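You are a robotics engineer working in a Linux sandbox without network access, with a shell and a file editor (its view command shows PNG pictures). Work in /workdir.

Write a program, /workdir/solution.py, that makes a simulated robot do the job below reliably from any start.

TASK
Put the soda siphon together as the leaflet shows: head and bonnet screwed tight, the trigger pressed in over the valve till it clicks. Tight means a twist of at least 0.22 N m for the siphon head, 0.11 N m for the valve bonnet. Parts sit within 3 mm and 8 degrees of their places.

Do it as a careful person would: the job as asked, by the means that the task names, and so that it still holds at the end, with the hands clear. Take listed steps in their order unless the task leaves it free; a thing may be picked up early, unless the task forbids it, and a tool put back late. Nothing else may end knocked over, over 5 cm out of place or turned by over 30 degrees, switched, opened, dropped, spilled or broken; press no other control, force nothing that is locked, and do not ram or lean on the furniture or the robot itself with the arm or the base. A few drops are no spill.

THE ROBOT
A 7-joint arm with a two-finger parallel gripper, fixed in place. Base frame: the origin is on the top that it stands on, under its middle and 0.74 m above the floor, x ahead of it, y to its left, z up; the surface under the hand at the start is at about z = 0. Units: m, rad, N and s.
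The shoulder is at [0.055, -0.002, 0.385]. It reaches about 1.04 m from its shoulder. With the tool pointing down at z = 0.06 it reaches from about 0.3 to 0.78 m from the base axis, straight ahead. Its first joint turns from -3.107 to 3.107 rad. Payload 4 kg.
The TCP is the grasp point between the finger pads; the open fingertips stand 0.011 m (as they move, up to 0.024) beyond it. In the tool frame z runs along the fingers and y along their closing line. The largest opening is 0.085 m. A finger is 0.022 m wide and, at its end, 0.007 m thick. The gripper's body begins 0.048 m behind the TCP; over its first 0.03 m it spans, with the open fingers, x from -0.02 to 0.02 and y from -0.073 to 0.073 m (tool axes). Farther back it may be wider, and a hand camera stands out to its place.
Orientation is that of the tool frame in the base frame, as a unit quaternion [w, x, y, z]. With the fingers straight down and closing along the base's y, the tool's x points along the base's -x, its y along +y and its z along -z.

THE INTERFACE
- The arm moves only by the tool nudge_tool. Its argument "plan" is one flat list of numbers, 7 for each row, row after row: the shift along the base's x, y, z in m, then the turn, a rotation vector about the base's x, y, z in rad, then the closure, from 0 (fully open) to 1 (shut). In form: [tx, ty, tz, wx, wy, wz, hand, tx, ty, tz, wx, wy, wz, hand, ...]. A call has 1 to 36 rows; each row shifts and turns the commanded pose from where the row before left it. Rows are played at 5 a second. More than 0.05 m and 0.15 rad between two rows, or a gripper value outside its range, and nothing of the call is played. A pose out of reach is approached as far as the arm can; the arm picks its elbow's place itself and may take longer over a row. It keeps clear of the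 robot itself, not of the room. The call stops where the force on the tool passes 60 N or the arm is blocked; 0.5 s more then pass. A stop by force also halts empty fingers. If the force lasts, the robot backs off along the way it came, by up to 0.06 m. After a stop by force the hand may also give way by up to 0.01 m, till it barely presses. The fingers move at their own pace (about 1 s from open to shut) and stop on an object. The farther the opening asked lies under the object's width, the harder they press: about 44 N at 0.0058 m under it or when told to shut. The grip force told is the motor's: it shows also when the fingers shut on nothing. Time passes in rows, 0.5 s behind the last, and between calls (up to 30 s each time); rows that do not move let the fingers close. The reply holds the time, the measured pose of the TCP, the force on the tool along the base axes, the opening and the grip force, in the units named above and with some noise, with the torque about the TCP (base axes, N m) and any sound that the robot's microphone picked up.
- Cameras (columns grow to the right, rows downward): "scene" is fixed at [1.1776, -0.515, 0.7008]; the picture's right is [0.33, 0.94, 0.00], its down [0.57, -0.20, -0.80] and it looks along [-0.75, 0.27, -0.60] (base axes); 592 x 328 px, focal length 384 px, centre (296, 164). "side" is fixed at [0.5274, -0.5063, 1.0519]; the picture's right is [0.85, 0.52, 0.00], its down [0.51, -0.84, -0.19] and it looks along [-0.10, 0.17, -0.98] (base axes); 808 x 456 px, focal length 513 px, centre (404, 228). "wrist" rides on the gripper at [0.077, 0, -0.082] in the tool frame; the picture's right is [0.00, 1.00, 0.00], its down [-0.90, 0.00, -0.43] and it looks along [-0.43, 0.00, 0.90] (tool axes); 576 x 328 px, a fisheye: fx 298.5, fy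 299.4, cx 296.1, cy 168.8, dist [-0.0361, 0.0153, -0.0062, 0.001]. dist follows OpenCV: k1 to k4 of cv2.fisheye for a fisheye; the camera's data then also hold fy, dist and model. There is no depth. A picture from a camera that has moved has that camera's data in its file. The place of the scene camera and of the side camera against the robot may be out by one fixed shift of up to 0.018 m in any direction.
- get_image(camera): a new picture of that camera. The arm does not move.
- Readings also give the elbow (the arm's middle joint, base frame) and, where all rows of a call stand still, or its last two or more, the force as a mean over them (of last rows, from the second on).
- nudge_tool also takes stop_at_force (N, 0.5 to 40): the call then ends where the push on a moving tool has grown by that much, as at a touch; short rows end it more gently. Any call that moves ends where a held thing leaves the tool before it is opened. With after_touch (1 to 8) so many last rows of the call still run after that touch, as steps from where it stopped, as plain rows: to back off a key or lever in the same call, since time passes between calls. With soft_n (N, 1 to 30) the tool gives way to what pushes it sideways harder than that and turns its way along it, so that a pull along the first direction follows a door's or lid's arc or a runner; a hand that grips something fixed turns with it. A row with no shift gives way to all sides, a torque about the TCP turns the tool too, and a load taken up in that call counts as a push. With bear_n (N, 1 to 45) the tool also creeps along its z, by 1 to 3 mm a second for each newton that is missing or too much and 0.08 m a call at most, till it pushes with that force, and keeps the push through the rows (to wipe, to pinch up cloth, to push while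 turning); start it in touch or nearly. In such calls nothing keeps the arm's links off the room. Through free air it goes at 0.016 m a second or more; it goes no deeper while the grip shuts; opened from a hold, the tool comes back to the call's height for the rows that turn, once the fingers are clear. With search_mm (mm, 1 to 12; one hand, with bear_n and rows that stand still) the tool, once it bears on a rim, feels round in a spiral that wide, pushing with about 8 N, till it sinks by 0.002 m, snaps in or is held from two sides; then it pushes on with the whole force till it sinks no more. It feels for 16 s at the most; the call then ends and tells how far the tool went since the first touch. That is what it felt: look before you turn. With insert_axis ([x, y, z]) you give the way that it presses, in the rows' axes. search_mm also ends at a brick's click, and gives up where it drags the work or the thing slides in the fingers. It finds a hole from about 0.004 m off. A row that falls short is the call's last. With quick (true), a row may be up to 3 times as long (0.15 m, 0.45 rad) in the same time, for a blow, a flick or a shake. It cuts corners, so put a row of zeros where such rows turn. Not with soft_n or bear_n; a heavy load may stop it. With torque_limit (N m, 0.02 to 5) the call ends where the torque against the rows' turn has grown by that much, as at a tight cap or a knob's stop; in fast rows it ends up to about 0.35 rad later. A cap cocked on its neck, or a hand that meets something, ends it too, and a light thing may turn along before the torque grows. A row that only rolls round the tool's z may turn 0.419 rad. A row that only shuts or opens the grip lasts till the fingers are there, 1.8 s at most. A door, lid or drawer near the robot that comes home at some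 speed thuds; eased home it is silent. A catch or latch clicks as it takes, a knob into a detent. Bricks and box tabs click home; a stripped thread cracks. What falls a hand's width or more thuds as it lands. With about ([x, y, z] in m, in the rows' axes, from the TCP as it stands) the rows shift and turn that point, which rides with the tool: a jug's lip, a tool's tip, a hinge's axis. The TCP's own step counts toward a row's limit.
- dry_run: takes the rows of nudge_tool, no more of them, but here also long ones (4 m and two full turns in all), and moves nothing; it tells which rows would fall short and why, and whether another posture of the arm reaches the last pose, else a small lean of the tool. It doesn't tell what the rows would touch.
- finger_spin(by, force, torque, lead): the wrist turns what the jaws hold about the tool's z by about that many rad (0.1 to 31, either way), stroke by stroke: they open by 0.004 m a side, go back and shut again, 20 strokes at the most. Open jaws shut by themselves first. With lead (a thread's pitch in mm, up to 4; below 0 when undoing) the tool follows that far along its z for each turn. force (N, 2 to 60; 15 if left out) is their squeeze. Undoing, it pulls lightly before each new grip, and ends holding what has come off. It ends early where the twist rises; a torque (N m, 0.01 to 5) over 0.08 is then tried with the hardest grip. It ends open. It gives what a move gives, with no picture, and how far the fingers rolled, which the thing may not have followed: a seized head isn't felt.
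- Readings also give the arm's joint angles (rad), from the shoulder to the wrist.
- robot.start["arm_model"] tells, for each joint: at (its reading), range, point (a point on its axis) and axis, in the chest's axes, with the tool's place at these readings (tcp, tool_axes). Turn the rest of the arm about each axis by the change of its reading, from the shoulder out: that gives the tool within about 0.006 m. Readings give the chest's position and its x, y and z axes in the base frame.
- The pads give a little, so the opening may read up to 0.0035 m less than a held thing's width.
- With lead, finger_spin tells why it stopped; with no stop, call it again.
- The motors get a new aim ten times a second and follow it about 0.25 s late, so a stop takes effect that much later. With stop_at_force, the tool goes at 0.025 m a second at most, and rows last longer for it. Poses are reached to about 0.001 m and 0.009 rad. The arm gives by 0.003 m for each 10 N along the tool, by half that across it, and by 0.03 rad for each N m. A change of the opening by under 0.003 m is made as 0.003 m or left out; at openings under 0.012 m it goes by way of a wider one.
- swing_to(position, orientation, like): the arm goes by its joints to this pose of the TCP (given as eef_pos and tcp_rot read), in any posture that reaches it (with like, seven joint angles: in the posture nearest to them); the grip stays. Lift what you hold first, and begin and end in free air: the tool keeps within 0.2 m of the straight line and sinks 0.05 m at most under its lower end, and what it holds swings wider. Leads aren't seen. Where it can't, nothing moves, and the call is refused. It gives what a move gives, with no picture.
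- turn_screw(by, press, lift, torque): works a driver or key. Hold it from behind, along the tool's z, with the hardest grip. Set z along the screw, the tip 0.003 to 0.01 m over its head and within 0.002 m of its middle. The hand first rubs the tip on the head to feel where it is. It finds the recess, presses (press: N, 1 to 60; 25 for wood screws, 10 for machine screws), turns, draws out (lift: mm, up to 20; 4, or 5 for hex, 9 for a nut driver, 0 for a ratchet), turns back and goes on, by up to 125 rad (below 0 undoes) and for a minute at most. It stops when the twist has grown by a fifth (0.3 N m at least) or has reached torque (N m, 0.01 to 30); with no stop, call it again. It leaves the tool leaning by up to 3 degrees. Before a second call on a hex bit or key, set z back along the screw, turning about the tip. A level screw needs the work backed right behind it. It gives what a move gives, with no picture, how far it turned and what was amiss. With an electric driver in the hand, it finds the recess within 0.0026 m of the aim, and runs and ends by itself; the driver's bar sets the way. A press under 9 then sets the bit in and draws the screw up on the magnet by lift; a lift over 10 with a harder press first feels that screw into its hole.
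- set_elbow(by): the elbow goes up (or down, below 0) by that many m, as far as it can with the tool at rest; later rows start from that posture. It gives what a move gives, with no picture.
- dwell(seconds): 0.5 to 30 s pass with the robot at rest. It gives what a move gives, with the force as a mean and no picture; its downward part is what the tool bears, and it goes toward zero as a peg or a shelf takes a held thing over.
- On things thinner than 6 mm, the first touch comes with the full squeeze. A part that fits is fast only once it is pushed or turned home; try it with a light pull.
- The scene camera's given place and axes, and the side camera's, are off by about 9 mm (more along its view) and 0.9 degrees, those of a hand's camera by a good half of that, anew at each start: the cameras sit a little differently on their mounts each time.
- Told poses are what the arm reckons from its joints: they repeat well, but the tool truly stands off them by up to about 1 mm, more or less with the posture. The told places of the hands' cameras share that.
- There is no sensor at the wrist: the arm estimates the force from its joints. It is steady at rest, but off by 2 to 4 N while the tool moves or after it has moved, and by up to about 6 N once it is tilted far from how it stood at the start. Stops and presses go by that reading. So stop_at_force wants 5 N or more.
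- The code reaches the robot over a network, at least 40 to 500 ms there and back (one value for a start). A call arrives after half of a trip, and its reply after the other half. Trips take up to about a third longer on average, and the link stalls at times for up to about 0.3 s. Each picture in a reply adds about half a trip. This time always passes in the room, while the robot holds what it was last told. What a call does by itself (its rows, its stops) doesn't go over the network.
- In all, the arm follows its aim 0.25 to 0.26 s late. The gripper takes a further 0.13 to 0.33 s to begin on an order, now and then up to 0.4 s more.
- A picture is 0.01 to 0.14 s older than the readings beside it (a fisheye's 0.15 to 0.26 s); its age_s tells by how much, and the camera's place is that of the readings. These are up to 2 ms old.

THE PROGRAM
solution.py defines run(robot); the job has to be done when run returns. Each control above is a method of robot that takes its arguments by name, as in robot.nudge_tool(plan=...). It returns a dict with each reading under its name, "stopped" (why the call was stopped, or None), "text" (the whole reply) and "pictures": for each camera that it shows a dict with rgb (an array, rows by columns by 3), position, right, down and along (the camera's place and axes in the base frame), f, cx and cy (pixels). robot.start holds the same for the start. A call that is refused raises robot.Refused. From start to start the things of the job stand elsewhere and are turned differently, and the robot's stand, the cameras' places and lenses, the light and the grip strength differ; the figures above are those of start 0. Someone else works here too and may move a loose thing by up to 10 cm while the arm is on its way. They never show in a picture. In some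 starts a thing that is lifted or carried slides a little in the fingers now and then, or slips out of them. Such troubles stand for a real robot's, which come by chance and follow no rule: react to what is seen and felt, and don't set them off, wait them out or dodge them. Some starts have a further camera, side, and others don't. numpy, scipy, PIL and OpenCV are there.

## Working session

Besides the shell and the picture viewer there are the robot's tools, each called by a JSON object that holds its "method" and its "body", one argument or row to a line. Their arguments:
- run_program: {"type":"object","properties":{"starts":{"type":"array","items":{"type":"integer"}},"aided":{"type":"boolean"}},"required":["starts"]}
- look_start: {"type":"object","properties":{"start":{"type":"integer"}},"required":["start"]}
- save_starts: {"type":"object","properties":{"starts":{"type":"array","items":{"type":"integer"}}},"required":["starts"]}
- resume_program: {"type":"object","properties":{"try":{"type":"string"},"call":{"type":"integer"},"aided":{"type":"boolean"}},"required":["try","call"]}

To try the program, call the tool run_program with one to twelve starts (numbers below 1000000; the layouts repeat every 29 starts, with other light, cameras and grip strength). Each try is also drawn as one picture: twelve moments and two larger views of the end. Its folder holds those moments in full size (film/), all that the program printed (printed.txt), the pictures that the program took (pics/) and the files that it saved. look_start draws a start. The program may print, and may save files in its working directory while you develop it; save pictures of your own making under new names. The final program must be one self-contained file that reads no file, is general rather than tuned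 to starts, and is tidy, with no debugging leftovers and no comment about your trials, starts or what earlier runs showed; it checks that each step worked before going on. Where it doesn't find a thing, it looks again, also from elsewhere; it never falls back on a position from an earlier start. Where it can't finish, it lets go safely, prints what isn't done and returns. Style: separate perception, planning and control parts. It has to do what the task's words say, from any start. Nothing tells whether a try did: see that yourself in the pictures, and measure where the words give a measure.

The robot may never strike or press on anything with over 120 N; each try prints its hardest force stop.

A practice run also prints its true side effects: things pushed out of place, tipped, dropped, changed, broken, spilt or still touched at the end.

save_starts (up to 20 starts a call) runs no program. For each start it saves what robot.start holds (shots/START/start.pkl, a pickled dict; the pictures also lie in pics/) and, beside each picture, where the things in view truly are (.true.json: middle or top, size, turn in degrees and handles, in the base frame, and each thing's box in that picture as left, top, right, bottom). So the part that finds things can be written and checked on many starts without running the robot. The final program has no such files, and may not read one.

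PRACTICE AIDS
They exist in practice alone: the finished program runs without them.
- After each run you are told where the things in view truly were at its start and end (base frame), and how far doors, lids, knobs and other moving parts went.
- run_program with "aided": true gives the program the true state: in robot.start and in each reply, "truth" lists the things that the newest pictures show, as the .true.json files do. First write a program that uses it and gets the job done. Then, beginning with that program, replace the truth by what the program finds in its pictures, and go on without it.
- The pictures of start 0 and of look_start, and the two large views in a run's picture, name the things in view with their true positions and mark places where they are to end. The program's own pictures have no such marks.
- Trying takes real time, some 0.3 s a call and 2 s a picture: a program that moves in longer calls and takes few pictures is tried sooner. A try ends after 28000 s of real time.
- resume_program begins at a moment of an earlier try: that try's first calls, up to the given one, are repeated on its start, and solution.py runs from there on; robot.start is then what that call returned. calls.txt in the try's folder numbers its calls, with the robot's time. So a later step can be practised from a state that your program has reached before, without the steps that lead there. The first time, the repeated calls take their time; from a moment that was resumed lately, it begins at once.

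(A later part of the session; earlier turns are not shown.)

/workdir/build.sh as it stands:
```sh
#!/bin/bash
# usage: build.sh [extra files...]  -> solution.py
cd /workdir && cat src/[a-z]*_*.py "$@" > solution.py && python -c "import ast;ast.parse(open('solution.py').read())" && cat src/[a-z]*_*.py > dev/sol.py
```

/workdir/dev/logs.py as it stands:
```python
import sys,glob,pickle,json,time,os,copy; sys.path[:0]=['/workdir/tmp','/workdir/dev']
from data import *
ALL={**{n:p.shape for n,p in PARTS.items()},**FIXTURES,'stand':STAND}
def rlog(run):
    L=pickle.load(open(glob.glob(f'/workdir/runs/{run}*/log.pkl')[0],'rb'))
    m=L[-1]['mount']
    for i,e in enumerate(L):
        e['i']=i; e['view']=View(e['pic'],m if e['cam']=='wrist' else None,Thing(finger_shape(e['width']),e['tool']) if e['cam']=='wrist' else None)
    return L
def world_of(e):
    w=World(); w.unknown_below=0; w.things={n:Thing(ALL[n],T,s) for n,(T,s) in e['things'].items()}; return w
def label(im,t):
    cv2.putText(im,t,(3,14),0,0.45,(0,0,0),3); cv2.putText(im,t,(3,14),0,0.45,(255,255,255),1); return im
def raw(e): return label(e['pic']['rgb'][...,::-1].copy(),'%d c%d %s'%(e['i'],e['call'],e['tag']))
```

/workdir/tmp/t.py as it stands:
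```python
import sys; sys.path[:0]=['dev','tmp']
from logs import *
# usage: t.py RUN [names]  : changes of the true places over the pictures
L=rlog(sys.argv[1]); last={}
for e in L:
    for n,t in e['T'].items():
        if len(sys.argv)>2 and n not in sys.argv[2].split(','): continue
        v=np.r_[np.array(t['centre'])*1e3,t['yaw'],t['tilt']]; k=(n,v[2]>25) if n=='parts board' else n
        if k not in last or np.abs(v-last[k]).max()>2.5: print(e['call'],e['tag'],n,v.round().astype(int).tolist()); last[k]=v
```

```bash
cd /workdir && cat src/c2_finding.py
```

```text
class Clues:
    """What some views tell about a shape that is sought, leaving out what other things cover."""

    def __init__(self, shape, views, others=(), grounds=()):
        """The grounds are things that the shape may lie on; they cover it only where they stand in front."""
        self.shape, self.views, self.grounds, self.screens = shape, views, grounds, [*others, *grounds]
        self.known, self.maps = [], []
        for view in views:
            covered = np.zeros(view.rgb.shape[:2], np.uint8)
            for other in others:
                if (other.middle - view.eye) @ view.pose[:3, 2] > 0:
                    view.silhouette(other.shape.solids, other.pose, covered)
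            known = (view.unblocked > cv2.dilate(covered, np.ones((3, 3), np.uint8))).astype(np.float32)
            self.known.append(known)
            self.maps.append({colour: view.evidence(colour) * known for colour in shape.samples})

    def blobs(self, colour, height):
        """Where patches of a colour, of a size that suits the shape, meet a level plane."""
        area, places = 4 * np.prod(np.sort(self.shape.half)[:2]), []
        for view, maps in zip(self.views, self.maps):
            patches = cv2.morphologyEx((maps[colour] > 0.2).astype(np.uint8), cv2.MORPH_CLOSE, np.ones((3, 3)))
            _, _, stats, centres = cv2.connectedComponentsWithStats(patches)
            points = view.on_plane(centres[1:], height)
            sizes = stats[1:, cv2.CC_STAT_AREA] * (np.linalg.norm(points - view.eye, axis=1) / view.focal[0]) ** 2
            good = (stats[1:, cv2.CC_STAT_AREA] > 5) & (sizes > 0.08 * area) & (sizes < 40 * self.shape.radius ** 2)
            places += list(points[good])
        return places

    def fill(self, poses, nearest=5):
        """For each of an array of poses, how well the colours there bear the shape out."""
        middles = poses[..., :3, :3] @ self.shape.middle + poses[..., :3, 3]
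        middle = middles.reshape(-1, 3).mean(axis=0)
        worth = np.array([(0.1 + view.shows(middle[None])[0]) / view.pixel_size(middle) ** 2 for view in self.views])
        total, seen = 0, 0
        for i in np.argsort(-worth)[:nearest]:
            view = self.views[i]
            for colour, points in self.shape.samples.items():
                placed = points @ np.swapaxes(poses[..., :3, :3], -1, -2) + poses[..., None, :3, 3]
                pixels = view.project(placed.reshape(-1, len(points), 3))
                total += view.sample(self.maps[i][colour], pixels).sum(axis=1) * worth[i]
                seen += (0.2 + 0.8 * view.sample(self.known[i], pixels)).sum(axis=1) * worth[i]
        return (total / seen).reshape(poses.shape[:-2])

    def cover(self, poses):
        """For each of an array of poses, how much of the shape's colour its outlines take in, and how little else."""
        solid, total = self.shape.solids[0], np.zeros(poses.shape[:-2])
        corners = solid.corners @ np.swapaxes(poses[..., :3, :3], -1, -2) + poses[..., None, :3, 3]
        for view, maps in zip(self.views, self.maps):
            small = cv2.resize(maps[solid.colour], None, fx=0.25, fy=0.25, interpolation=cv2.INTER_AREA)
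            pixels = np.clip(view.project(corners) / 4, -500, 500).astype(np.int32)
            for index in np.ndindex(total.shape):
                mask = cv2.fillConvexPoly(np.zeros(small.shape, np.uint8), cv2.convexHull(pixels[index]), 1)
                total[index] += np.vdot(small, mask)
        return total

    def climb(self, poses, score, leaning=False):
        """The poses, each slid and turned on its top to where it scores best, and their scores."""
        poses, radius = np.array(poses), self.shape.radius
        for step in radius * np.array([0.4, 0.3, 0.2, 0.15, 0.1, 0.07, 0.05, 0.03] if not leaning else
                                      [0.2, 0.2, 0.15, 0.15, 0.1, 0.1, 0.07, 0.07, 0.05, 0.05, 0.03, 0.03]):
            around = np.tile(np.eye(4), (len(poses), 1, 1))
            around[:, :3, 3] = poses[:, :3, :3] @ self.shape.middle + poses[:, :3, 3]
            moves = [np.eye(4)] + [shift(step * heading(a)) for a in circle(6)]
            moves += [turn(Z, sign * step / radius) for sign in (1, -1)]
            if leaning:
                moves += [shift(0, 0, sign * step / 2) for sign in (1, -1)]
                moves += [turn(heading(a), step / radius) for a in circle(6)]
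            tried = around[:, None] @ np.array(moves) @ (np.linalg.inv(around) @ poses)[:, None]
            scores = score(tried)
            poses = tried[np.arange(len(poses)), scores.argmax(axis=1)]
        return poses, scores.max(axis=1)

    def best_views(self, thing, count):
        points = apply(thing.pose, np.vstack(list(self.shape.samples.values())))
        worth = [view.sample(known, view.project(points)[None]).mean() ** 2 / view.pixel_size(thing.middle)
                 for view, known in zip(self.views, self.known)]
        return [i for i in np.argsort(worth)[::-1][:count] if worth[i] > 0.15 * max(worth)]

    def in_sight(self, thing, view, pixels):
        """For each pixel of a thing's outline, whether no ground stands in front of the thing there."""
        stride = 1 + len(pixels) // 500
        rays = view.rays(pixels[::stride])
        nearest = np.full(len(rays), np.inf)
        for ground in self.grounds:
            if ground.is_near(view.eye, rays):
                nearest = np.minimum(nearest, ground.depths(view.eye, rays))
        return np.repeat(thing.depths(view.eye, rays) <= nearest + 2 * MM, stride)[:len(pixels)]

    def colour_match(self, thing):
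        """Near 1 where a thing fills its outline with its colours, and they don't spill over it."""
        inside, outside, area, rim = 0, 0, 1, 1
        for i in self.best_views(thing, 4):
            view, maps, known = self.views[i], self.maps[i], self.known[i]
            values, whole = np.full(known.shape, -1, np.float32), np.zeros(known.shape, np.uint8)
            for colour in maps:
                mask = view.silhouette([solid for solid in self.shape.solids if solid.colour == colour], thing.pose)
                values, whole = np.where(mask, np.maximum(values, maps[colour]), values), whole | mask
            ring = cv2.dilate(whole, np.ones((13, 13), np.uint8)) > cv2.dilate(whole, np.ones((5, 5), np.uint8))
            seen = self.in_sight(thing, view, np.argwhere(whole)[:, ::-1])
            inside += values[whole > 0] @ seen
            area += (0.2 + 0.8 * known[whole > 0] * seen).sum()
            outside += np.max([maps[colour][ring] for colour in maps], axis=0).clip(0).sum()
            rim += known[ring].sum()
        return inside / area - 2 * outside / rim

    def quality(self, thing):
        """Well over 1 for a thing that is truly there, by its colours and its edges."""
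        views = [self.views[i] for i in self.best_views(thing, 4)]
        return self.colour_match(thing) + self.shape.shine + edge_match(thing, views, self.screens) if views else -1.0

    def shortlist(self, seeds, count, score):
        """The likeliest poses, from lists of first guesses, one list for each place."""
        climbs = [self.climb(poses, score) for poses in seeds]
        matches = [self.colour_match(Thing(self.shape, poses[fills.argmax()])) for poses, fills in climbs]
        return [T for i in np.argsort(matches)[::-1][:3] if matches[i] > max(matches) - 0.35
                for T in distinct(*climbs[i], self.shape, count)]

    def refine(self, T, spread, count=4):
        thing = Thing(self.shape, T)
        views = [self.views[i] for i in self.best_views(thing, count)]
        wide = [6, 4] if self.shape.radius > 0.07 else []
        return fit(thing, views, spread, wide + [3, 2, 2, 1.5, 1, 1], self.screens) if views else thing

    def polish(self, thing):
        """The best of the fits that start round a thing, as a fit may lock onto the wrong side of a rim."""
        fits = [self.refine(shift(3 * MM * heading(azimuth)) @ thing.pose, FLAT) for azimuth in circle(6)]
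        return max([thing, *fits], key=self.quality)


def distinct(poses, scores, shape, count):
    """The best-scored poses, leaving out those that put the shape much where a better one does."""
    points, kept = np.vstack(list(shape.samples.values())), []
    for i in np.argsort(scores)[::-1]:
        placed = apply(poses[i], points)
        gaps = [np.linalg.norm(placed[:, None] - apply(T, points), axis=2).min(axis=1).max() for T in kept
                if T[2, :3] @ poses[i][2, :3] > 0.5]
        if min(gaps, default=1) > 0.25 * shape.radius + 2 * MM:
            kept.append(poses[i])
        if len(kept) == count:
            break
    return kept


def spaced(places, gap):
    kept = []
    for place in places:
        if all(np.linalg.norm(place[:2] - other[:2]) > gap for other in kept):
            kept.append(place)
    return kept


class Table:
    """A map of where the views have shown the bare table."""

    CELL, CORNER, CELLS = 5 * MM, np.array([-0.4, -1.0]), (400, 340)

    def __init__(self):
        rows, columns = np.indices(self.CELLS)
        self.points = np.dstack([self.CORNER[0] + columns * self.CELL, self.CORNER[1] + rows * self.CELL, 0 * rows])
        self.bare, self.outline = np.zeros(self.CELLS, bool), None

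    def update(self, views, screens):
        for view in views:
            covered = np.zeros(view.rgb.shape[:2], np.uint8)
            for thing in screens:
                view.silhouette(thing.shape.solids, thing.pose, covered)
            bare = ((view.evidence("table") > 0.5) & (view.unblocked > covered)).astype(np.uint8)
            steep = np.linalg.norm(self.points - view.eye, axis=2) < 2.2 * view.eye[2]
            self.bare |= steep & (view.sample(cv2.erode(bare, np.ones((3, 3))), view.project(self.points)) > 0)

    def trace(self):
        """Draws the outline round what has been seen of the table."""
        solid = cv2.morphologyEx(self.bare.astype(np.uint8), cv2.MORPH_OPEN, np.ones((5, 5)))
        _, labels, stats, _ = cv2.connectedComponentsWithStats(solid)
        areas = stats[1:, cv2.CC_STAT_AREA]
        large = 1 + np.flatnonzero(areas > max(0.02 / self.CELL ** 2, 0.2 * areas.max(initial=0)))
        if len(large):
            self.outline = cv2.convexHull(self.points[np.isin(labels, large)][:, :2].astype(np.float32))

    def side_toward(self, direction):
        """The outward normal of that side of the table which faces most nearly in a direction."""
        angle = radians(cv2.minAreaRect(self.outline)[2])
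        return max((heading(angle + quarter) for quarter in circle(4)), key=lambda normal: normal @ direction)

    def bare_share(self, point, radius):
        """How much of the ground round a point has been seen to be bare table."""
        near = np.hypot(self.points[..., 0] - point[0], self.points[..., 1] - point[1]) < radius
        return self.bare[near].sum() / max(near.sum(), 1)

    def depth(self, point):
        """How far inside the table's edge a point lies."""
        if self.outline is None:
            return 1.0
        return cv2.pointPolygonTest(self.outline, (float(point[0]), float(point[1])), True)


PLAUSIBLE, SURE = 0.55, 0.9
FLAT = np.array([5 * MM, 5 * MM, 0, 0, 0, 0.15])
LEANING = np.array([5 * MM, 5 * MM, 4 * MM, 0.15, 0.15, 0.15])


class Finder:
    """Finds the fixtures and the parts in views."""

    def __init__(self, world):
        self.world, self.table = world, world.table

    def clues(self, name, shape, views, on_siphon=False):
        others = {other: thing for other, thing in self.world.things.items() if other != name}
        grounds = list(others) if on_siphon else [board for board in BOARDS if board in others and name in PARTS]
        return Clues(shape, views, [others[other] for other in others if other not in grounds],
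                     [others[ground] for ground in grounds])

    def fixture(self, name, views, places=None):
        """A fixture that stands on the table, and its quality."""
        shape = FIXTURES[name]
        clues = self.clues(name, shape, views)
        if places is None:
            places = [place for place in clues.blobs(shape.solids[0].colour, shape.solids[0].vertices[:, 2].mean())
                      if self.table.depth(place) > 0 and 0.1 < hypot(*place[:2]) < 1.1]
        seeds = [[shift(*place[:2], 0) @ turn(Z, yaw) for yaw in ([0] if shape is BOTTLE else circle(8))]
                 for place in spaced(places, 0.5 * shape.radius)]
        poses = clues.shortlist(seeds, 2, clues.cover if shape is LEAFLET else clues.fill)
        poses += [turned(T, pi * Z) for T in poses if name in BOARDS]
        things = [clues.refine(T, FLAT * [4, 4, 0, 0, 0, 1]) for T in poses]
        return max(((thing, clues.quality(thing)) for thing in things), key=lambda pair: pair[1],
                   default=(None, -1))

    def tops(self, place, reach):
        """The heights of the tops within reach of a place."""
        heights = {0.0}
        for board in (self.world.things[name] for name in BOARDS if name in self.world.things):
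            beyond = (np.abs(apply(inverse(board.pose), place)) - board.shape.half)[:2].max()
            if beyond < -reach:
                return {BOARD_TOP}
            if beyond < reach:
                heights.add(BOARD_TOP)
        return heights

    def may_lean(self, name, thing):
        """Whether something stands near enough for the thing to lean on it."""
        box = thing.pose @ shift(thing.shape.middle)
        return self.world.box_clearance(box, np.zeros((1, 3)), thing.shape.half[None], skip=(name,)) < 6 * MM

    def part(self, part, views, near=None, radius=0.15, avoid=()):
        """A loose part, anywhere on the table or within a radius of a point, and its quality."""
        shape = part.shape
        clues = self.clues(part.name, shape, views)

        def allowed(place):
            return (self.table.depth(place) > -0.01 and (near is None or distance(place[:2], near[:2]) < radius)
                    and all(distance(place[:2], other[:2]) > 20 * MM for other in avoid)
                    and hypot(*place[:2]) > 0.17 and self.table.bare_share(place, 0.09) > 0.2)

        places = [place for place in clues.blobs(shape.solids[-1].colour, 15 * MM) if allowed(place)]
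        poses = clues.shortlist([[shift(*place[:2], top) @ turn(Z, yaw) @ shape.resting(up)
                                  for top in self.tops(place, shape.radius) for up in part.rests
                                  for yaw in ([0] if part.is_round and abs(up[2]) == 1 else circle(12))]
                                 for place in spaced(places, 0.5 * shape.radius)], 5, clues.fill)
        things = [clues.refine(T, FLAT) for T in poses]
        if part.name in BOARD_SEATS and "tube board" in self.world.things:
            seat = self.world.things["tube board"].pose @ BOARD_SEATS[part.name]
            things += [clues.refine(seat, FLAT)] if allowed(seat[:3, 3]) else []
        if things:
            likeliest = max(things, key=clues.quality)
            things[things.index(likeliest)] = clues.polish(likeliest)
        ranked = sorted(((clues.quality(thing), thing) for thing in things), key=lambda pair: -pair[0])
        known = [thing.pose for name, thing in self.world.things.items() if name == part.name]
        for _, thing in ranked[:3]:
            if self.may_lean(part.name, thing):
                nearby = [T for T in known if distance(apply(T, shape.middle), thing.middle) < 10 * MM]
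                for T in (thing.pose, clues.climb([thing.pose], clues.fill, leaning=True)[0][0], *nearby):
                    leaning = clues.refine(clues.refine(T, LEANING).pose, LEANING)
                    if np.abs((leaning.pose - thing.pose)[2]) @ [*shape.half, 1] > 2 * MM:
                        ranked.append((clues.quality(leaning) - 0.05, leaning))
        quality, thing = max(ranked, key=lambda pair: pair[0], default=(-1, None))
        return self.right_way_round(thing, clues) if thing and shape is BONNET else thing, quality

    @staticmethod
    def right_way_round(thing, clues):
        """A thing or its reverse, whichever has more of its mouths along edges of the views."""
        views = [clues.views[i] for i in clues.best_views(thing, 4)]
        return max(thing, replace(thing, pose=thing.shape.reversed(thing.pose)),
                   key=lambda one: sum((Edges(view, one, 1, clues.screens).weights - 0.4).sum() for view in views))

    @staticmethod
    def in_hand(part, expected, pads, view):
        """A held part, which may have slid along the pads or turned between them. The pads are a tool pose."""
        shape, clues, held = part.shape, Clues(part.shape, [view]), inverse(pads) @ expected

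        def slides(poses):
            moves = inverse(pads) @ np.asarray(poses) @ inverse(held)
            return np.stack([moves[..., 0, 3] / (4 * MM), moves[..., 2, 3] / (4 * MM), moves[..., 0, 2] / 0.1], axis=-1)

        def merit(thing):
            """A part slides downward more readily than any other way."""
            slide, down = slides(thing.pose), -pads[2, :3:2]
            sunk = max(slide[:2] @ down, 0)
            oddness = hypot(sunk, 3.5 * distance(slide[:2], sunk * down), slide[2])
            return edge_match(thing, [view]) + 0.3 * clues.colour_match(thing) - 0.03 * oddness

        grid = itertools.product(np.linspace(-8, 8, 13) * MM, np.linspace(-4, 8, 7) * MM, np.linspace(-0.21, 0.21, 7))
        poses = np.array([pads @ shift(x, 0, z) @ turn(Y, angle) @ held for x, z, angle in grid])
        steps, guesses = slides(poses), []
        for i in np.argsort(0.03 * np.linalg.norm(steps, axis=1) - outline_contrast(shape, expected, poses, view)):
            if len(guesses) < 8 and all(np.abs(steps[i] - steps[j]).max() > 0.6 for j in guesses):
                guesses.append(i)
        sight = pose(axes_along(apply(expected, shape.middle) - view.eye, pads[:3, 0]), pads[:3, 3])
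        tight, loose = np.r_[mm(1, 0.3, 0.35), 0.015, 0.04, 0.015], np.r_[mm(2, 0.3, 2), 0.015, 0.06, 0.015]
        near = fit(Thing(shape, expected), [view], tight, (4, 3, 2, 1.5, 1, 1), frame=sight)
        far = max((fit(Thing(shape, T), [view], loose, (3, 2, 1.5, 1, 1), frame=pads)
                   for T in [expected, *poses[guesses]]), key=merit)
        return far if merit(far) > merit(near) + (0.02 if part.name in ("head", "bonnet", "trigger") else 0.2) else near

    def on_siphon(self, part, place, views, least):
        """A part at its place on the siphon, or resting over it. None if no fit has the least quality."""
        clues = self.clues(part.name, part.shape, views, on_siphon=True)
        spread = np.array([1.5 * MM, 1.5 * MM, 3 * MM, 0.06, 0.06, 0 if part.is_round else 0.12])
        guesses = [shift(0, 0, height - place[2, 3]) @ place for height in {part.seat, part.release, part.entry}]
        if part.name == "head":
            cores = [fit(Thing(HEAD_CORE, T), views, spread, (3, 2, 2, 1.5, 1, 1), clues.screens) for T in guesses]
            things = [self.head_round(max(cores, key=lambda core: edge_match(core, views, clues.screens)), clues)]
        else:
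            things = [clues.refine(T, spread) for T in guesses]
        best = max(things, key=clues.quality)
        if clues.quality(best) < SURE or tilt_of(best.pose) > radians(5):
            yaws = circle(1 if part.is_round else 8)
            cocked = self.cocked([T @ turn(Z, yaw) for T in (best.pose, *guesses) for yaw in yaws], clues)
            if part.name == "head":
                cocked = clues.refine(self.head_round(cocked, clues).pose, LEANING)
            best = cocked if clues.quality(cocked) > max(clues.quality(best) + 0.05, SURE) else best
        return best if clues.quality(best) > least else None

    @staticmethod
    def cocked(guesses, clues):
        """The best fit among the poses that lean away from some guesses."""
        seeds = [turned(T, 0.55 * heading(azimuth)) for T in guesses for azimuth in circle(8)]
        poses = distinct(*clues.climb(seeds, clues.fill, leaning=True), clues.shape, 4)
        return max((clues.refine(clues.refine(T, LEANING).pose, LEANING) for T in [guesses[0], *poses]),
                   key=clues.quality)

    @staticmethod
    def head_round(core, clues):
        """The whole head, turned about its round core so that its spout and socket are where the views have them."""
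        poses = np.array([core.pose @ turn(Z, yaw) for yaw in circle(60)])
        qualities = np.array([clues.quality(Thing(HEAD, T)) for T in poses])
        peaks = np.flatnonzero((qualities >= np.roll(qualities, 1)) & (qualities >= np.roll(qualities, -1)))
        spread = np.array([0.5 * MM, 0.5 * MM, 1 * MM, 0.02, 0.02, 0.3])
        heads = [fit(Thing(HEAD, poses[i]), clues.views, spread, (3, 2, 2, 1.5, 1, 1), clues.screens, poses[i])
                 for i in sorted(peaks, key=lambda i: -qualities[i])[:4]]
        return max(heads, key=lambda head: clues.quality(head) + 0.15 * head.pose[:3, 0] @ core.pose[:3, 0])

    def in_valve(self, part, place, views):
        """The stem or the spring in the head, or None. Both are told by where the stem's brass rod shows."""
        def blueness(radius, low, high):
            """Along the near side of a stretch of the axis. The least of any view, as shiny brass may look grey."""
            least = np.inf
            for view in views:
                toward = unit((view.eye - place[:3, 3]) * [1, 1, 0])
                line = place[:3, 3] * [1, 1, 0] + radius * toward + np.linspace(low * Z, high * Z, 6)
                lines = line + np.multiply.outer(mm(-1, 0, 1), np.cross(Z, toward))[:, None]
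                least = min(least, view.sample(view.hues, view.project(lines))[..., 1].mean(axis=1).min())
            return least

        mouth = PARTS["stem"].entry
        foot, tip = blueness(*mm(5.2, 202.5, 206)) < 0, blueness(*mm(3.2, 211, 220)) < -0.2
        heights = {("stem", True, True): part.seat, ("spring", False, True): part.seat, ("spring", False, False): mouth}
        height = heights.get((part.name, foot, tip))
        return height and Thing(part.shape, shift(0, 0, height - place[2, 3]) @ place)
```

```bash
cd /workdir && cp -r src bak/src_040 && ./build.sh dev/trace.py && awk 'length>120 {print FILENAME": "FNR}' src/*.py
```

```text
(no output)
```

{"method": "run_program", "body": {
  "starts": [67,68,69,70,71,72,73,74,75,76,77,78],
  "aided": true
}}

```text
start 67: the program ran to its end; ended at 917 s after 358 calls; force stops 0; side effects: none; picture: runs/040_start67/film.png
truly, at the start (base frame, m): dip tube middle [0.163, -0.252, 0.078], turned -21.0 degrees; neck seal middle [0.219, -0.273, 0.027], turned -21.0 degrees; valve stem middle [0.069, -0.338, 0.023], turned 88.0 degrees; valve spring middle [0.27, -0.142, 0.012], turned -106.0 degrees; siphon head middle [0.485, -0.392, 0.016], turned -66.0 degrees; valve bonnet middle [0.499, -0.283, 0.011], turned -14.0 degrees; siphon trigger middle [0.694, -0.31, 0.007], turned 123.0 degrees; leaflet middle [0.487, 0.037, 0.133], turned 3.0 degrees; parts board middle [0.64, -0.2, 0.017], turned 0.0 degrees; siphon bottle middle [0.4, -0.24, 0.078], turned 0.0 degrees
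truly, at the end (base frame, m): dip tube middle [0.4, -0.24, 0.106], turned 1.0 degrees; neck seal middle [0.4, -0.241, 0.16], turned 46.0 degrees; valve stem middle [0.4, -0.24, 0.2], turned -164.0 degrees; valve spring middle [0.4, -0.24, 0.196], turned 126.0 degrees; siphon head middle [0.392, -0.232, 0.172], turned 136.0 degrees; valve bonnet middle [0.4, -0.24, 0.203], turned -163.0 degrees; siphon trigger middle [0.425, -0.264, 0.206], turned 137.0 degrees; siphon bottle middle [0.4, -0.24, 0.078], turned 0.0 degrees; parts board middle [0.219, -0.273, 0.036], turned -21.0 degrees; parts board middle [0.64, -0.2, 0.017], turned 0.0 degrees; leaflet middle [0.487, 0.037, 0.133], turned 3.0 degrees
The head: it slipped out of the fingers.
The spring: it no longer lies where it was seen.
The siphon is put together.

start 68: the program ran to its end; ended at 918 s after 381 calls; force stops 0; side effects: none; picture: runs/040_start68/film.png
truly, at the start (base frame, m): dip tube middle [0.163, -0.261, 0.078], turned 33.0 degrees; neck seal middle [0.213, -0.228, 0.027], turned 33.0 degrees; valve stem middle [0.219, -0.291, 0.023], turned -114.0 degrees; valve spring middle [0.745, -0.36, 0.012], turned 0.0 degrees; siphon head middle [0.321, -0.407, 0.016], turned -32.0 degrees; valve bonnet middle [0.504, -0.165, 0.011], turned -54.0 degrees; siphon trigger middle [0.703, -0.32, 0.007], turned 160.0 degrees; parts board middle [0.213, -0.228, 0.036], turned 33.0 degrees
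truly, at the end (base frame, m): dip tube middle [0.399, -0.24, 0.106], turned 44.0 degrees; neck seal middle [0.4, -0.241, 0.16], turned 40.0 degrees; valve stem middle [0.4, -0.24, 0.2], turned 20.0 degrees; valve spring middle [0.4, -0.241, 0.196], turned -163.0 degrees; siphon head middle [0.391, -0.233, 0.172], turned 142.0 degrees; valve bonnet middle [0.4, -0.24, 0.203], turned 66.0 degrees; siphon trigger middle [0.428, -0.261, 0.206], turned 144.0 degrees; siphon bottle middle [0.4, -0.24, 0.078], turned -1.0 degrees; parts board middle [0.64, -0.2, 0.017], turned 0.0 degrees; leaflet middle [0.457, 0.032, 0.133], turned 8.0 degrees; parts board middle [0.213, -0.228, 0.036], turned 33.0 degrees
The head: it slipped out of the fingers.
The bonnet: it no longer lies where it was seen.
The siphon is put together.

start 69: the program ran to its end; ended at 823 s after 309 calls; force stops 0; side effects: none; picture: runs/040_start69/film.png
truly, at the start (base frame, m): dip tube middle [0.117, -0.308, 0.078], turned 34.0 degrees; neck seal middle [0.167, -0.275, 0.027], turned 34.0 degrees; valve stem middle [0.216, -0.295, 0.035], turned -116.0 degrees; valve spring middle [0.789, -0.24, 0.012], turned 99.0 degrees; siphon head middle [0.393, -0.299, 0.016], turned -24.0 degrees; valve bonnet middle [0.53, -0.301, 0.011], turned 114.0 degrees; siphon trigger middle [0.581, -0.21, 0.007], turned -111.0 degrees; parts board middle [0.167, -0.275, 0.036], turned 34.0 degrees; siphon bottle middle [0.4, -0.14, 0.078], turned 0.0 degrees
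truly, at the end (base frame, m): dip tube middle [0.4, -0.14, 0.106], turned 101.0 degrees; neck seal middle [0.401, -0.141, 0.16], turned 152.0 degrees; valve stem middle [0.399, -0.14, 0.2], turned -62.0 degrees; valve spring middle [0.4, -0.14, 0.196], turned -60.0 degrees; siphon head middle [0.39, -0.134, 0.172], turned 151.0 degrees; valve bonnet middle [0.4, -0.14, 0.203], turned 118.0 degrees; siphon trigger middle [0.431, -0.157, 0.206], turned 148.0 degrees; siphon bottle middle [0.4, -0.14, 0.078], turned 0.0 degrees; leaflet middle [0.383, 0.139, 0.133], turned 8.0 degrees; parts board middle [0.64, -0.1, 0.017], turned 0.0 degrees
The siphon is put together.

start 70: the program ran to its end; ended at 896 s after 321 calls; force stops 0; side effects: none; picture: runs/040_start70/film.png
truly, at the start (base frame, m): dip tube middle [0.822, 0.181, 0.078], turned -168.0 degrees; neck seal middle [0.763, 0.169, 0.027], turned -168.0 degrees; valve stem middle [0.563, 0.097, 0.023], turned -30.0 degrees; valve spring middle [0.3, 0.276, 0.012], turned 145.0 degrees; siphon head middle [0.443, 0.33, 0.016], turned 45.0 degrees; valve bonnet middle [0.246, 0.375, 0.011], turned 28.0 degrees; siphon trigger middle [0.168, 0.345, 0.007], turned -13.0 degrees; siphon bottle middle [0.55, 0.19, 0.078], turned 180.0 degrees; parts board middle [0.31, 0.15, 0.017], turned 180.0 degrees; parts board middle [0.763, 0.169, 0.036], turned -168.0 degrees
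truly, at the end (base frame, m): dip tube middle [0.55, 0.189, 0.106], turned 55.0 degrees; neck seal middle [0.55, 0.189, 0.16], turned 135.0 degrees; valve stem middle [0.55, 0.19, 0.2], turned 10.0 degrees; valve spring middle [0.551, 0.19, 0.196], turned -167.0 degrees; siphon head middle [0.559, 0.196, 0.172], turned 37.0 degrees; valve bonnet middle [0.55, 0.19, 0.203], turned 57.0 degrees; siphon trigger middle [0.522, 0.169, 0.206], turned 36.0 degrees; siphon bottle middle [0.55, 0.19, 0.078], turned -180.0 degrees; leaflet middle [0.637, -0.115, 0.133], turned 168.0 degrees; parts board middle [0.31, 0.15, 0.017], turned 180.0 degrees; parts board middle [0.763, 0.169, 0.036], turned -168.0 degrees
The siphon is put together.

start 71: the program ran to its end; ended at 810 s after 322 calls; force stops 0; side effects: none; picture: runs/040_start71/film.png
truly, at the start (base frame, m): dip tube middle [0.24, -0.409, 0.078], turned 35.0 degrees; neck seal middle [0.289, -0.375, 0.027], turned 35.0 degrees; valve stem middle [0.253, -0.347, 0.035], turned 37.0 degrees; valve spring middle [0.586, -0.218, 0.012], turned -54.0 degrees; siphon head middle [0.546, -0.329, 0.016], turned -106.0 degrees; valve bonnet middle [0.653, -0.339, 0.011], turned 135.0 degrees; siphon trigger middle [0.676, -0.433, 0.007], turned -92.0 degrees; siphon bottle middle [0.45, -0.24, 0.078], turned 0.0 degrees; parts board middle [0.289, -0.375, 0.036], turned 35.0 degrees
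truly, at the end (base frame, m): dip tube middle [0.45, -0.24, 0.106], turned 42.0 degrees; neck seal middle [0.45, -0.24, 0.16], turned 42.0 degrees; valve stem middle [0.451, -0.24, 0.2], turned -159.0 degrees; valve spring middle [0.45, -0.24, 0.196], turned -167.0 degrees; siphon head middle [0.44, -0.236, 0.172], turned 157.0 degrees; valve bonnet middle [0.45, -0.24, 0.203], turned -60.0 degrees; siphon trigger middle [0.482, -0.254, 0.206], turned 159.0 degrees; siphon bottle middle [0.45, -0.24, 0.078], turned 0.0 degrees; parts board middle [0.69, -0.2, 0.017], turned 0.0 degrees; leaflet middle [0.482, 0.053, 0.133], turned 14.0 degrees; parts board middle [0.289, -0.375, 0.036], turned 35.0 degrees
The siphon is put together.

start 72: the program ran to its end; ended at 964 s after 388 calls; force stops 0; side effects: none; picture: runs/040_start72/film.png
truly, at the start (base frame, m): dip tube middle [0.278, -0.252, 0.078], turned -12.0 degrees; neck seal middle [0.336, -0.265, 0.027], turned -12.0 degrees; valve stem middle [0.485, -0.272, 0.023], turned -114.0 degrees; valve spring middle [0.551, -0.316, 0.012], turned -150.0 degrees; siphon head middle [0.62, -0.298, 0.016], turned 84.0 degrees; valve bonnet middle [0.619, -0.168, 0.011], turned -14.0 degrees; siphon trigger middle [0.786, -0.106, 0.018], turned -173.0 degrees; siphon bottle middle [0.5, -0.14, 0.078], turned 0.0 degrees; parts board middle [0.336, -0.265, 0.036], turned -12.0 degrees
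truly, at the end (base frame, m): dip tube middle [0.5, -0.14, 0.106], turned 23.0 degrees; neck seal middle [0.5, -0.14, 0.16], turned 11.0 degrees; valve stem middle [0.5, -0.139, 0.2], turned 55.0 degrees; valve spring middle [0.5, -0.139, 0.196], turned 84.0 degrees; siphon head middle [0.489, -0.138, 0.172], turned 170.0 degrees; valve bonnet middle [0.5, -0.14, 0.203], turned 172.0 degrees; siphon trigger middle [0.534, -0.146, 0.206], turned 168.0 degrees; siphon bottle middle [0.5, -0.14, 0.078], turned 0.0 degrees; parts board middle [0.786, -0.137, 0.017], turned -25.0 degrees; leaflet middle [0.549, 0.173, 0.133], turned 12.0 degrees; parts board middle [0.336, -0.265, 0.036], turned -12.0 degrees
The bonnet: it slipped out of the fingers.
The siphon is put together.

start 73: the program ran to its end; ended at 917 s after 343 calls; force stops 0; side effects: none; picture: runs/040_start73/film.png
truly, at the start (base frame, m): dip tube middle [0.215, -0.308, 0.078], turned 6.0 degrees; neck seal middle [0.274, -0.302, 0.027], turned 6.0 degrees; valve stem middle [0.397, -0.312, 0.023], turned -46.0 degrees; valve spring middle [0.531, -0.404, 0.012], turned -44.0 degrees; siphon head middle [0.676, -0.313, 0.016], turned 160.0 degrees; valve bonnet middle [0.572, -0.349, 0.011], turned 166.0 degrees; siphon trigger middle [0.844, -0.321, 0.007], turned -166.0 degrees; leaflet middle [0.489, 0.035, 0.133], turned -19.0 degrees; siphon bottle middle [0.5, -0.24, 0.078], turned 0.0 degrees; parts board middle [0.74, -0.2, 0.017], turned 0.0 degrees
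truly, at the end (base frame, m): dip tube middle [0.5, -0.241, 0.106], turned 37.0 degrees; neck seal middle [0.5, -0.241, 0.16], turned 32.0 degrees; valve stem middle [0.499, -0.24, 0.2], turned 77.0 degrees; valve spring middle [0.499, -0.24, 0.196], turned 117.0 degrees; siphon head middle [0.492, -0.233, 0.172], turned 137.0 degrees; valve bonnet middle [0.5, -0.241, 0.203], turned 11.0 degrees; siphon trigger middle [0.526, -0.264, 0.206], turned 136.0 degrees; siphon bottle middle [0.5, -0.241, 0.078], turned 0.0 degrees; leaflet middle [0.489, 0.035, 0.133], turned -19.0 degrees; parts board middle [0.74, -0.2, 0.017], turned 0.0 degrees
The siphon is put together.

start 74: the program ran to its end; ended at 849 s after 350 calls; force stops 0; side effects: none; picture: runs/040_start74/film.png
truly, at the start (base frame, m): dip tube middle [0.158, -0.219, 0.078], turned -38.0 degrees; neck seal middle [0.205, -0.256, 0.027], turned -38.0 degrees; valve stem middle [0.191, -0.593, 0.023], turned -63.0 degrees; valve spring middle [0.382, -0.605, 0.012], turned -162.0 degrees; siphon head middle [0.318, -0.653, 0.016], turned -67.0 degrees; valve bonnet middle [0.377, -0.546, 0.011], turned 152.0 degrees; siphon trigger middle [0.599, -0.546, 0.012], turned 2.0 degrees; leaflet middle [0.404, -0.189, 0.133], turned -49.0 degrees
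truly, at the end (base frame, m): dip tube middle [0.29, -0.417, 0.106], turned -3.0 degrees; neck seal middle [0.29, -0.418, 0.16], turned 25.0 degrees; siphon head middle [0.286, -0.407, 0.172], turned 111.0 degrees; valve bonnet middle [0.29, -0.417, 0.203], turned -22.0 degrees; siphon trigger middle [0.302, -0.45, 0.206], turned 110.0 degrees; siphon bottle middle [0.29, -0.417, 0.078], turned -45.0 degrees; leaflet middle [0.404, -0.189, 0.133], turned -49.0 degrees; parts board middle [0.521, -0.535, 0.017], turned -66.0 degrees; parts board middle [0.205, -0.256, 0.036], turned -38.0 degrees
The siphon is put together.

start 75: the program ran to its end; ended at 809 s after 319 calls; force stops 0; side effects: none; picture: runs/040_start75/film.png
truly, at the start (base frame, m): dip tube middle [0.231, -0.158, 0.078], turned -25.0 degrees; neck seal middle [0.286, -0.183, 0.027], turned -25.0 degrees; valve stem middle [0.432, -0.353, 0.023], turned -25.0 degrees; valve spring middle [0.821, -0.326, 0.012], turned -179.0 degrees; siphon head middle [0.725, -0.249, 0.016], turned -14.0 degrees; valve bonnet middle [0.765, -0.322, 0.011], turned -136.0 degrees; siphon trigger middle [0.631, -0.118, 0.007], turned -34.0 degrees; parts board middle [0.286, -0.183, 0.036], turned -25.0 degrees; siphon bottle middle [0.5, -0.19, 0.078], turned 0.0 degrees
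truly, at the end (base frame, m): dip tube middle [0.5, -0.19, 0.106], turned -9.0 degrees; neck seal middle [0.501, -0.19, 0.16], turned 36.0 degrees; valve stem middle [0.5, -0.191, 0.2], turned 107.0 degrees; valve spring middle [0.5, -0.191, 0.196], turned 100.0 degrees; siphon head middle [0.49, -0.185, 0.172], turned 153.0 degrees; valve bonnet middle [0.5, -0.19, 0.203], turned 74.0 degrees; siphon trigger middle [0.531, -0.206, 0.206], turned 154.0 degrees; siphon bottle middle [0.5, -0.19, 0.078], turned 0.0 degrees; leaflet middle [0.517, 0.085, 0.133], turned 1.0 degrees; parts board middle [0.286, -0.183, 0.036], turned -25.0 degrees
The siphon is put together.

start 76: the program ran to its end; ended at 966 s after 348 calls; force stops 0; side effects: none; picture: runs/040_start76/film.png
truly, at the start (base frame, m): dip tube middle [0.092, -0.266, 0.078], turned -6.0 degrees; neck seal middle [0.151, -0.273, 0.027], turned -6.0 degrees; valve stem middle [0.322, -0.319, 0.023], turned -40.0 degrees; valve spring middle [0.543, -0.293, 0.012], turned 16.0 degrees; siphon head middle [0.486, -0.397, 0.016], turned 58.0 degrees; valve bonnet middle [0.67, -0.348, 0.011], turned -166.0 degrees; siphon trigger middle [0.784, -0.21, 0.007], turned -56.0 degrees; siphon bottle middle [0.4, -0.24, 0.078], turned 0.0 degrees; parts board middle [0.151, -0.273, 0.036], turned -6.0 degrees; leaflet middle [0.38, -0.017, 0.133], turned -7.0 degrees; parts board middle [0.664, -0.23, 0.017], turned -9.0 degrees
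truly, at the end (base frame, m): dip tube middle [0.4, -0.24, 0.106], turned 46.0 degrees; neck seal middle [0.401, -0.241, 0.16], turned 44.0 degrees; siphon head middle [0.393, -0.231, 0.172], turned 126.0 degrees; valve bonnet middle [0.4, -0.24, 0.203], turned -103.0 degrees; siphon trigger middle [0.42, -0.268, 0.206], turned 128.0 degrees; siphon bottle middle [0.4, -0.24, 0.078], turned 0.0 degrees; leaflet middle [0.38, -0.017, 0.133], turned -7.0 degrees; parts board middle [0.151, -0.273, 0.036], turned -6.0 degrees
The bonnet: it slipped out of the fingers.
The siphon is put together.

start 77: the program ran to its end; ended at 973 s after 367 calls; force stops 0; side effects: none; picture: runs/040_start77/film.png
truly, at the start (base frame, m): dip tube middle [0.306, -0.019, 0.078], turned 31.0 degrees; neck seal middle [0.357, 0.012, 0.027], turned 31.0 degrees; valve stem middle [0.371, 0.177, 0.023], turned -100.0 degrees; valve spring middle [0.448, 0.116, 0.012], turned 140.0 degrees; siphon head middle [0.609, 0.193, 0.016], turned -165.0 degrees; valve bonnet middle [0.642, 0.303, 0.011], turned -164.0 degrees; siphon trigger middle [0.742, 0.435, 0.007], turned 143.0 degrees; leaflet middle [0.235, 0.321, 0.133], turned 58.0 degrees; siphon bottle middle [0.452, 0.255, 0.078], turned 45.0 degrees; parts board middle [0.594, 0.453, 0.017], turned 45.0 degrees
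truly, at the end (base frame, m): dip tube middle [0.453, 0.255, 0.106], turned 48.0 degrees; neck seal middle [0.453, 0.254, 0.16], turned 45.0 degrees; valve stem middle [0.453, 0.255, 0.2], turned 178.0 degrees; valve spring middle [0.453, 0.255, 0.196], turned 27.0 degrees; siphon head middle [0.444, 0.249, 0.172], turned -147.0 degrees; valve bonnet middle [0.453, 0.255, 0.203], turned 94.0 degrees; siphon trigger middle [0.482, 0.274, 0.206], turned -145.0 degrees; siphon bottle middle [0.453, 0.255, 0.078], turned 45.0 degrees; leaflet middle [0.235, 0.321, 0.133], turned 58.0 degrees; parts board middle [0.594, 0.453, 0.017], turned 45.0 degrees
The siphon is put together.

start 78: the program ran to its end; ended at 1033 s after 402 calls; force stops 0; side effects: none; picture: runs/040_start78/film.png
truly, at the start (base frame, m): dip tube middle [0.222, -0.263, 0.078], turned -3.0 degrees; neck seal middle [0.282, -0.265, 0.027], turned -3.0 degrees; valve stem middle [0.182, -0.362, 0.023], turned -88.0 degrees; valve spring middle [0.633, -0.234, 0.012], turned -71.0 degrees; siphon head middle [0.528, -0.403, 0.016], turned -86.0 degrees; valve bonnet middle [0.73, -0.331, 0.011], turned 88.0 degrees; siphon trigger middle [0.378, -0.141, 0.007], turned 124.0 degrees; parts board middle [0.282, -0.265, 0.036], turned -3.0 degrees
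truly, at the end (base frame, m): dip tube middle [0.45, -0.24, 0.106], turned 39.0 degrees; neck seal middle [0.451, -0.24, 0.16], turned 23.0 degrees; valve stem middle [0.449, -0.239, 0.2], turned 79.0 degrees; valve spring middle [0.449, -0.24, 0.196], turned 82.0 degrees; siphon head middle [0.439, -0.236, 0.172], turned 159.0 degrees; valve bonnet middle [0.45, -0.24, 0.203], turned -72.0 degrees; siphon trigger middle [0.482, -0.252, 0.206], turned 161.0 degrees; siphon bottle middle [0.45, -0.24, 0.078], turned 0.0 degrees; parts board middle [0.728, -0.207, 0.017], turned -18.0 degrees; leaflet middle [0.441, 0.056, 0.133], turned -3.0 degrees; parts board middle [0.281, -0.265, 0.036], turned -3.0 degrees
The tube: it slipped out of the fingers.
The tube: it slipped out of the fingers.
The tube: it slipped out of the fingers.
The siphon is put together.
```

```bash
cd /workdir && cut -c1-210 runs/040_start78/trace.txt | sed -n 1,62p; for s in 74 76; do python tmp/t.py 040_start$s stem spring | tail -4; done
```

```text
[26 68s] survey mount [-4.  -1.1 -3.3] err[0.5 0.3 3.5] tilt 0/0 missing [] cpu 26
[30 100s] note tube q1.47 n2 err[ 0.   0.5 -0.3] tilt 0/0
[30 100s] locate tube at [ 222.  -262.5   77.7]
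[30 100s] transfer tube a0 back0 up0 tilt0 g0.0 c0.5
[33 105s] confirm q1.45 err[-0.7  0.  -0.3] tilt 0/0
[37 114s] pick w12.4 f22
[39 117s]     insert swing  [ 398.6 -259.5  309.9] F [-2.5, -0.8, 0.4] tz -0.09 w5.6 ['heard: thud, thud', 'stopped: the held thing left the tool']
[39 117s] SETBACK in insert it slipped out of the fingers
[43 126s] on_siphon tube q0.38 NONE
[47 136s] on_siphon tube q0.34 NONE
[47 136s] state_of tube loose
[52 152s] note tube q1.68 n2 err[ 0.7  1.2 -0. ] tilt 86/86
[60 170s] note tube q1.70 n2 err[ 0.2  0.2 -0. ] tilt 86/86
[60 170s] locate tube at [ 415.2 -335.8   10. ]
[60 170s] transfer tube a90 back-4 up0 tilt4 g-0.2 c1.7
[66 185s] confirm q1.66 err[ 0.4 -0.  -0. ] tilt 86/86
[70 193s] pick w12.4 f23
[72 199s]     insert swing  [ 407.  -306.9  158. ] F [-0.8, -0.7, -1.1] tz -0.01 w5.6 ['heard: thud', 'stopped: the held thing left the tool']
[72 199s] SETBACK in insert it slipped out of the fingers
[76 207s] note tube q1.62 n2 err[ 0.4 -0.3 -1.4] tilt 96/96
[84 227s] note tube q1.58 n2 err[ 0.3 -0.2 -0.3] tilt 96/96
[84 227s] locate tube at [ 398.3 -301.2   18.7]
[84 227s] transfer tube a80 back2 up0 tilt16 g0.2 c1.9
[89 240s] confirm q1.64 err[ 0.5  0.1 -0.3] tilt 96/96
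[93 247s] pick w12.8 f23
[95 253s]     insert swing  [ 425.1 -284.4  192.6] F [-1.6, 0.0, -0.1] tz -0.31 w5.2 ['heard: thud', 'stopped: the held thing left the tool']
[95 253s] SETBACK in insert it slipped out of the fingers
[100 269s] note tube q1.57 n2 err[ 1.3  1.3 -0. ] tilt 86/86
[108 287s] note tube q1.39 n2 err[-0.   1.3 -0. ] tilt 86/86
[108 287s] locate tube at [ 378.  -265.7   10. ]
[108 287s] transfer tube a60 back0 up0 tilt26 g0.2 c1.5
[113 297s] confirm q1.73 err[-0.1  0.9 -0. ] tilt 86/86
[117 305s] pick w12.4 f23
[118 307s] go_straight REFUSED -> True
[122 318s] held tube moved [ 0.2 -0.5  0.6] rot [0.3 0.8 0.4] e0.72 err[ 0.4 -1.   2.3] tilt 1/1
[122 318s] drift bottle [ 0.7 -0.4  0. ]
[124 327s]     insert nudge stop_a=6 [ 447.4 -253.1  183.7] F [-1.2, -1.1, 1.9] tz -0.31 w12.4 ['stopped in row 34: force']
[126 330s] insert z41.9
[131 346s] on_siphon tube q1.30 off [1.3 1.5 0.2] err[ 0.5  1.1 -0. ] tilt 1/0
[131 346s] state_of tube home
[139 364s] note seal q1.54 n2 err[ 0.6  0.  -0.7] tilt 0/0
[139 364s] locate seal at [ 281.6 -265.    26.3]
[139 364s] transfer seal a0 back0 up0 tilt0 g0.0 c1.3
[143 370s] confirm q1.55 err[ 0.  -0.7 -0.7] tilt 0/0
[147 377s] pick w25.9 f10
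[151 382s] held seal moved [-0.3  0.  -0.2] rot [-0.  -0.4 -0. ] e0.80 err[-0.7  0.1  0.1] tilt 1/1
[151 382s] drift bottle [-0.3 -0.6  0. ]
[153 386s]     insert nudge stop_a=6 [ 450.4 -240.3  192.6] F [-2.1, 0.6, 1.2] tz -0.06 w25.9 ['stopped in row 9: force']
[156 390s] insert z164.9
[160 398s] on_siphon seal q1.52 off [0.4 0.2 6.8] err[-0.1  0.4  0.1] tilt 2/0
[160 398s] state_of seal set on
[163 405s] drift bottle [-0.   0.2  0. ]
[170 420s] on_siphon seal q1.41 off [1.1 0.1 0.6] err[ 0.5  0.4 -0.1] tilt 1/0
[170 420s] state_of seal home
[177 433s] note head q1.50 n2 err[-0.3 -0.2  0.6] tilt 99/100 yaw -87/-86
[177 433s] locate head at [ 527.7 -403.2   16.6]
[177 433s] transfer head a72 back2 up0 tilt31 g0.1 c2.3
[182 444s] confirm q1.25 err[-0.5 -0.7  0.6] tilt 99/100 yaw -87/-86
[186 451s] pick w41.9 f32
[191 467s] held head moved [-0.3 -0.   0.3] rot [ 0.1 -0.6 -0.2] e0.45 err[ 0.2 -2.2  2.7] tilt 1/2 yaw 157/157
[191 467s] drift bottle [-0.7  0.5  0. ]
[193 472s]     insert nudge stop_a=6 [ 443.3 -255.7  169.6] F [-1.7, -2.3, -0.2] tz -0.42 w41.9 ['stopped in row 11: force']
3 survey stem [191, -593, 23, -63, 0]
195 insert stem [289, -418, 234, 46, 0]
204 inspect:stem stem [290, -418, 200, 44, 0]
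347 inspect:trigger stem [291, -418, 200, 10, 0]
207 insert stem [399, -241, 234, 76, 0]
213 inspect:stem stem [400, -240, 200, 75, 0]
311 inspect:bonnet stem [400, -240, 200, 71, 0]
345 inspect:trigger stem [400, -240, 200, 76, 0]
```

```bash
cd /workdir && for s in 67 68 72 76; do echo == $s; grep -B4 -A3 "SETBACK" runs/040_start$s/trace.txt | cut -c1-190; done
```

```text
== 67
[96 231s] locate head at [ 485.4 -391.5   16.6]
[96 231s] transfer head a72 back0 up0 tilt31 g0.0 c1.9
[101 244s] confirm q1.35 err[-0.3  0.3  0.6] tilt 99/100 yaw -66/-66
[105 251s]     pick nudge  [ 489.9 -382.4   65.7] F [2.3, -2.0, 0.5] tz -0.03 w32.8 ['stopped in row 4: the held thing left the tool']
[105 251s] SETBACK in pick it slipped out of the fingers
[111 265s] note head q1.64 n2 err[0.  0.4 0.6] tilt 99/100 yaw -60/-59
[118 278s] note head q1.39 n2 err[0.7 0.4 0.6] tilt 99/100 yaw -59/-59
[118 278s] locate head at [ 495.7 -389.6   16.6]
--
[227 528s] state_of stem home
[234 548s] note spring q1.58 n2 err[ 0.6 -0.4 -0.3] tilt 0/0
[234 548s] locate spring at [ 270.6 -142.4   11.7]
[234 548s] transfer spring a15 back0 up0 tilt15 g0.4 c1.8
[239 555s] SETBACK in confirm it no longer lies where it was seen
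[247 576s] note spring q1.60 n2 err[ 2.   0.9 -0.3] tilt 0/0
[247 576s] note spring q1.60 n1 err[ 2.   0.9 -0.3] tilt 0/0
[255 593s] note spring q1.54 n2 err[-0.5  0.2 -0.3] tilt 0/0
== 68
[99 234s] transfer head a72 back0 up0 tilt31 g0.0 c1.7
[104 243s] confirm q1.38 err[-1.3 -1.3  0.6] tilt 99/100 yaw -32/-32
[108 250s] pick w41.9 f27
[109 252s]     insert swing  [ 318.8 -399.2  121.5] F [1.1, 0.5, 0.4] tz 0.08 w33.3 ['stopped: the held thing left the tool']
[109 252s] SETBACK in insert it slipped out of the fingers
[113 260s] note head q1.68 n2 err[ 0.7 -0.1  0.6] tilt 99/100 yaw -86/-86
[120 271s] note head q1.52 n2 err[ 0.1 -0.6  0.6] tilt 99/100 yaw -86/-86
[120 271s] locate head at [ 283.1 -465.6   16.6]
--
[274 609s] state_of spring home
[282 623s] note bonnet q1.56 n2 err[-0.1 -0.5 -0.1] tilt 0/0
[282 623s] locate bonnet at [ 503.9 -165.5   10.9]
[282 623s] transfer bonnet a0 back0 up0 tilt0 g0.0 c0.4
[287 630s] SETBACK in confirm it no longer lies where it was seen
[296 645s] note bonnet q0.80 n2 err[ 0.4 -0.3 -0.1] tilt 0/0
[296 645s] note bonnet q1.62 n1 err[ 0.1 -0.4 -0.1] tilt 0/0
[305 660s] note bonnet q1.55 n2 err[ 0.4 -0.3 -0.1] tilt 0/0
== 72
[256 569s] transfer bonnet a0 back0 up0 tilt0 g0.0 c0.4
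[261 576s] confirm q1.59 err[ 0.  -0.2 -0.1] tilt 0/0
[265 583s] pick w31.6 f42
[267 588s]     insert swing  [ 598.6 -164.8  176.1] F [0.9, -1.2, 0.0] tz -0.09 w23.7 ['heard: thud', 'stopped: the held thing left the tool']
[267 588s] SETBACK in insert it slipped out of the fingers
[272 600s] note bonnet q1.12 n2 err[ 0.  -0.5 -0.1] tilt 180/180
[280 615s] note bonnet q1.42 n2 err[-0.4 -0.7 -0.1] tilt 180/180
[280 615s] locate bonnet at [ 556.6 -235.7   10.9]
== 76
[255 650s] locate bonnet at [ 669.3 -348.    10.9]
[255 650s] transfer bonnet a0 back0 up0 tilt0 g0.0 c1.0
[260 659s] confirm q1.57 err[-0.5 -0.5 -0.1] tilt 0/0
[264 667s]     pick nudge  [ 669.5 -348.5   58. ] F [-0.6, 0.5, 0.7] tz -0.12 w23.5 ['stopped in row 4: the held thing left the tool']
[264 667s] SETBACK in pick it slipped out of the fingers
[269 676s] note bonnet q1.56 n2 err[-0.3  0.  -0.1] tilt 0/0
[276 689s] note bonnet q1.60 n2 err[-0.1  0.4 -0.1] tilt 0/0
[276 689s] locate bonnet at [ 674.9 -367.6   10.9]
```

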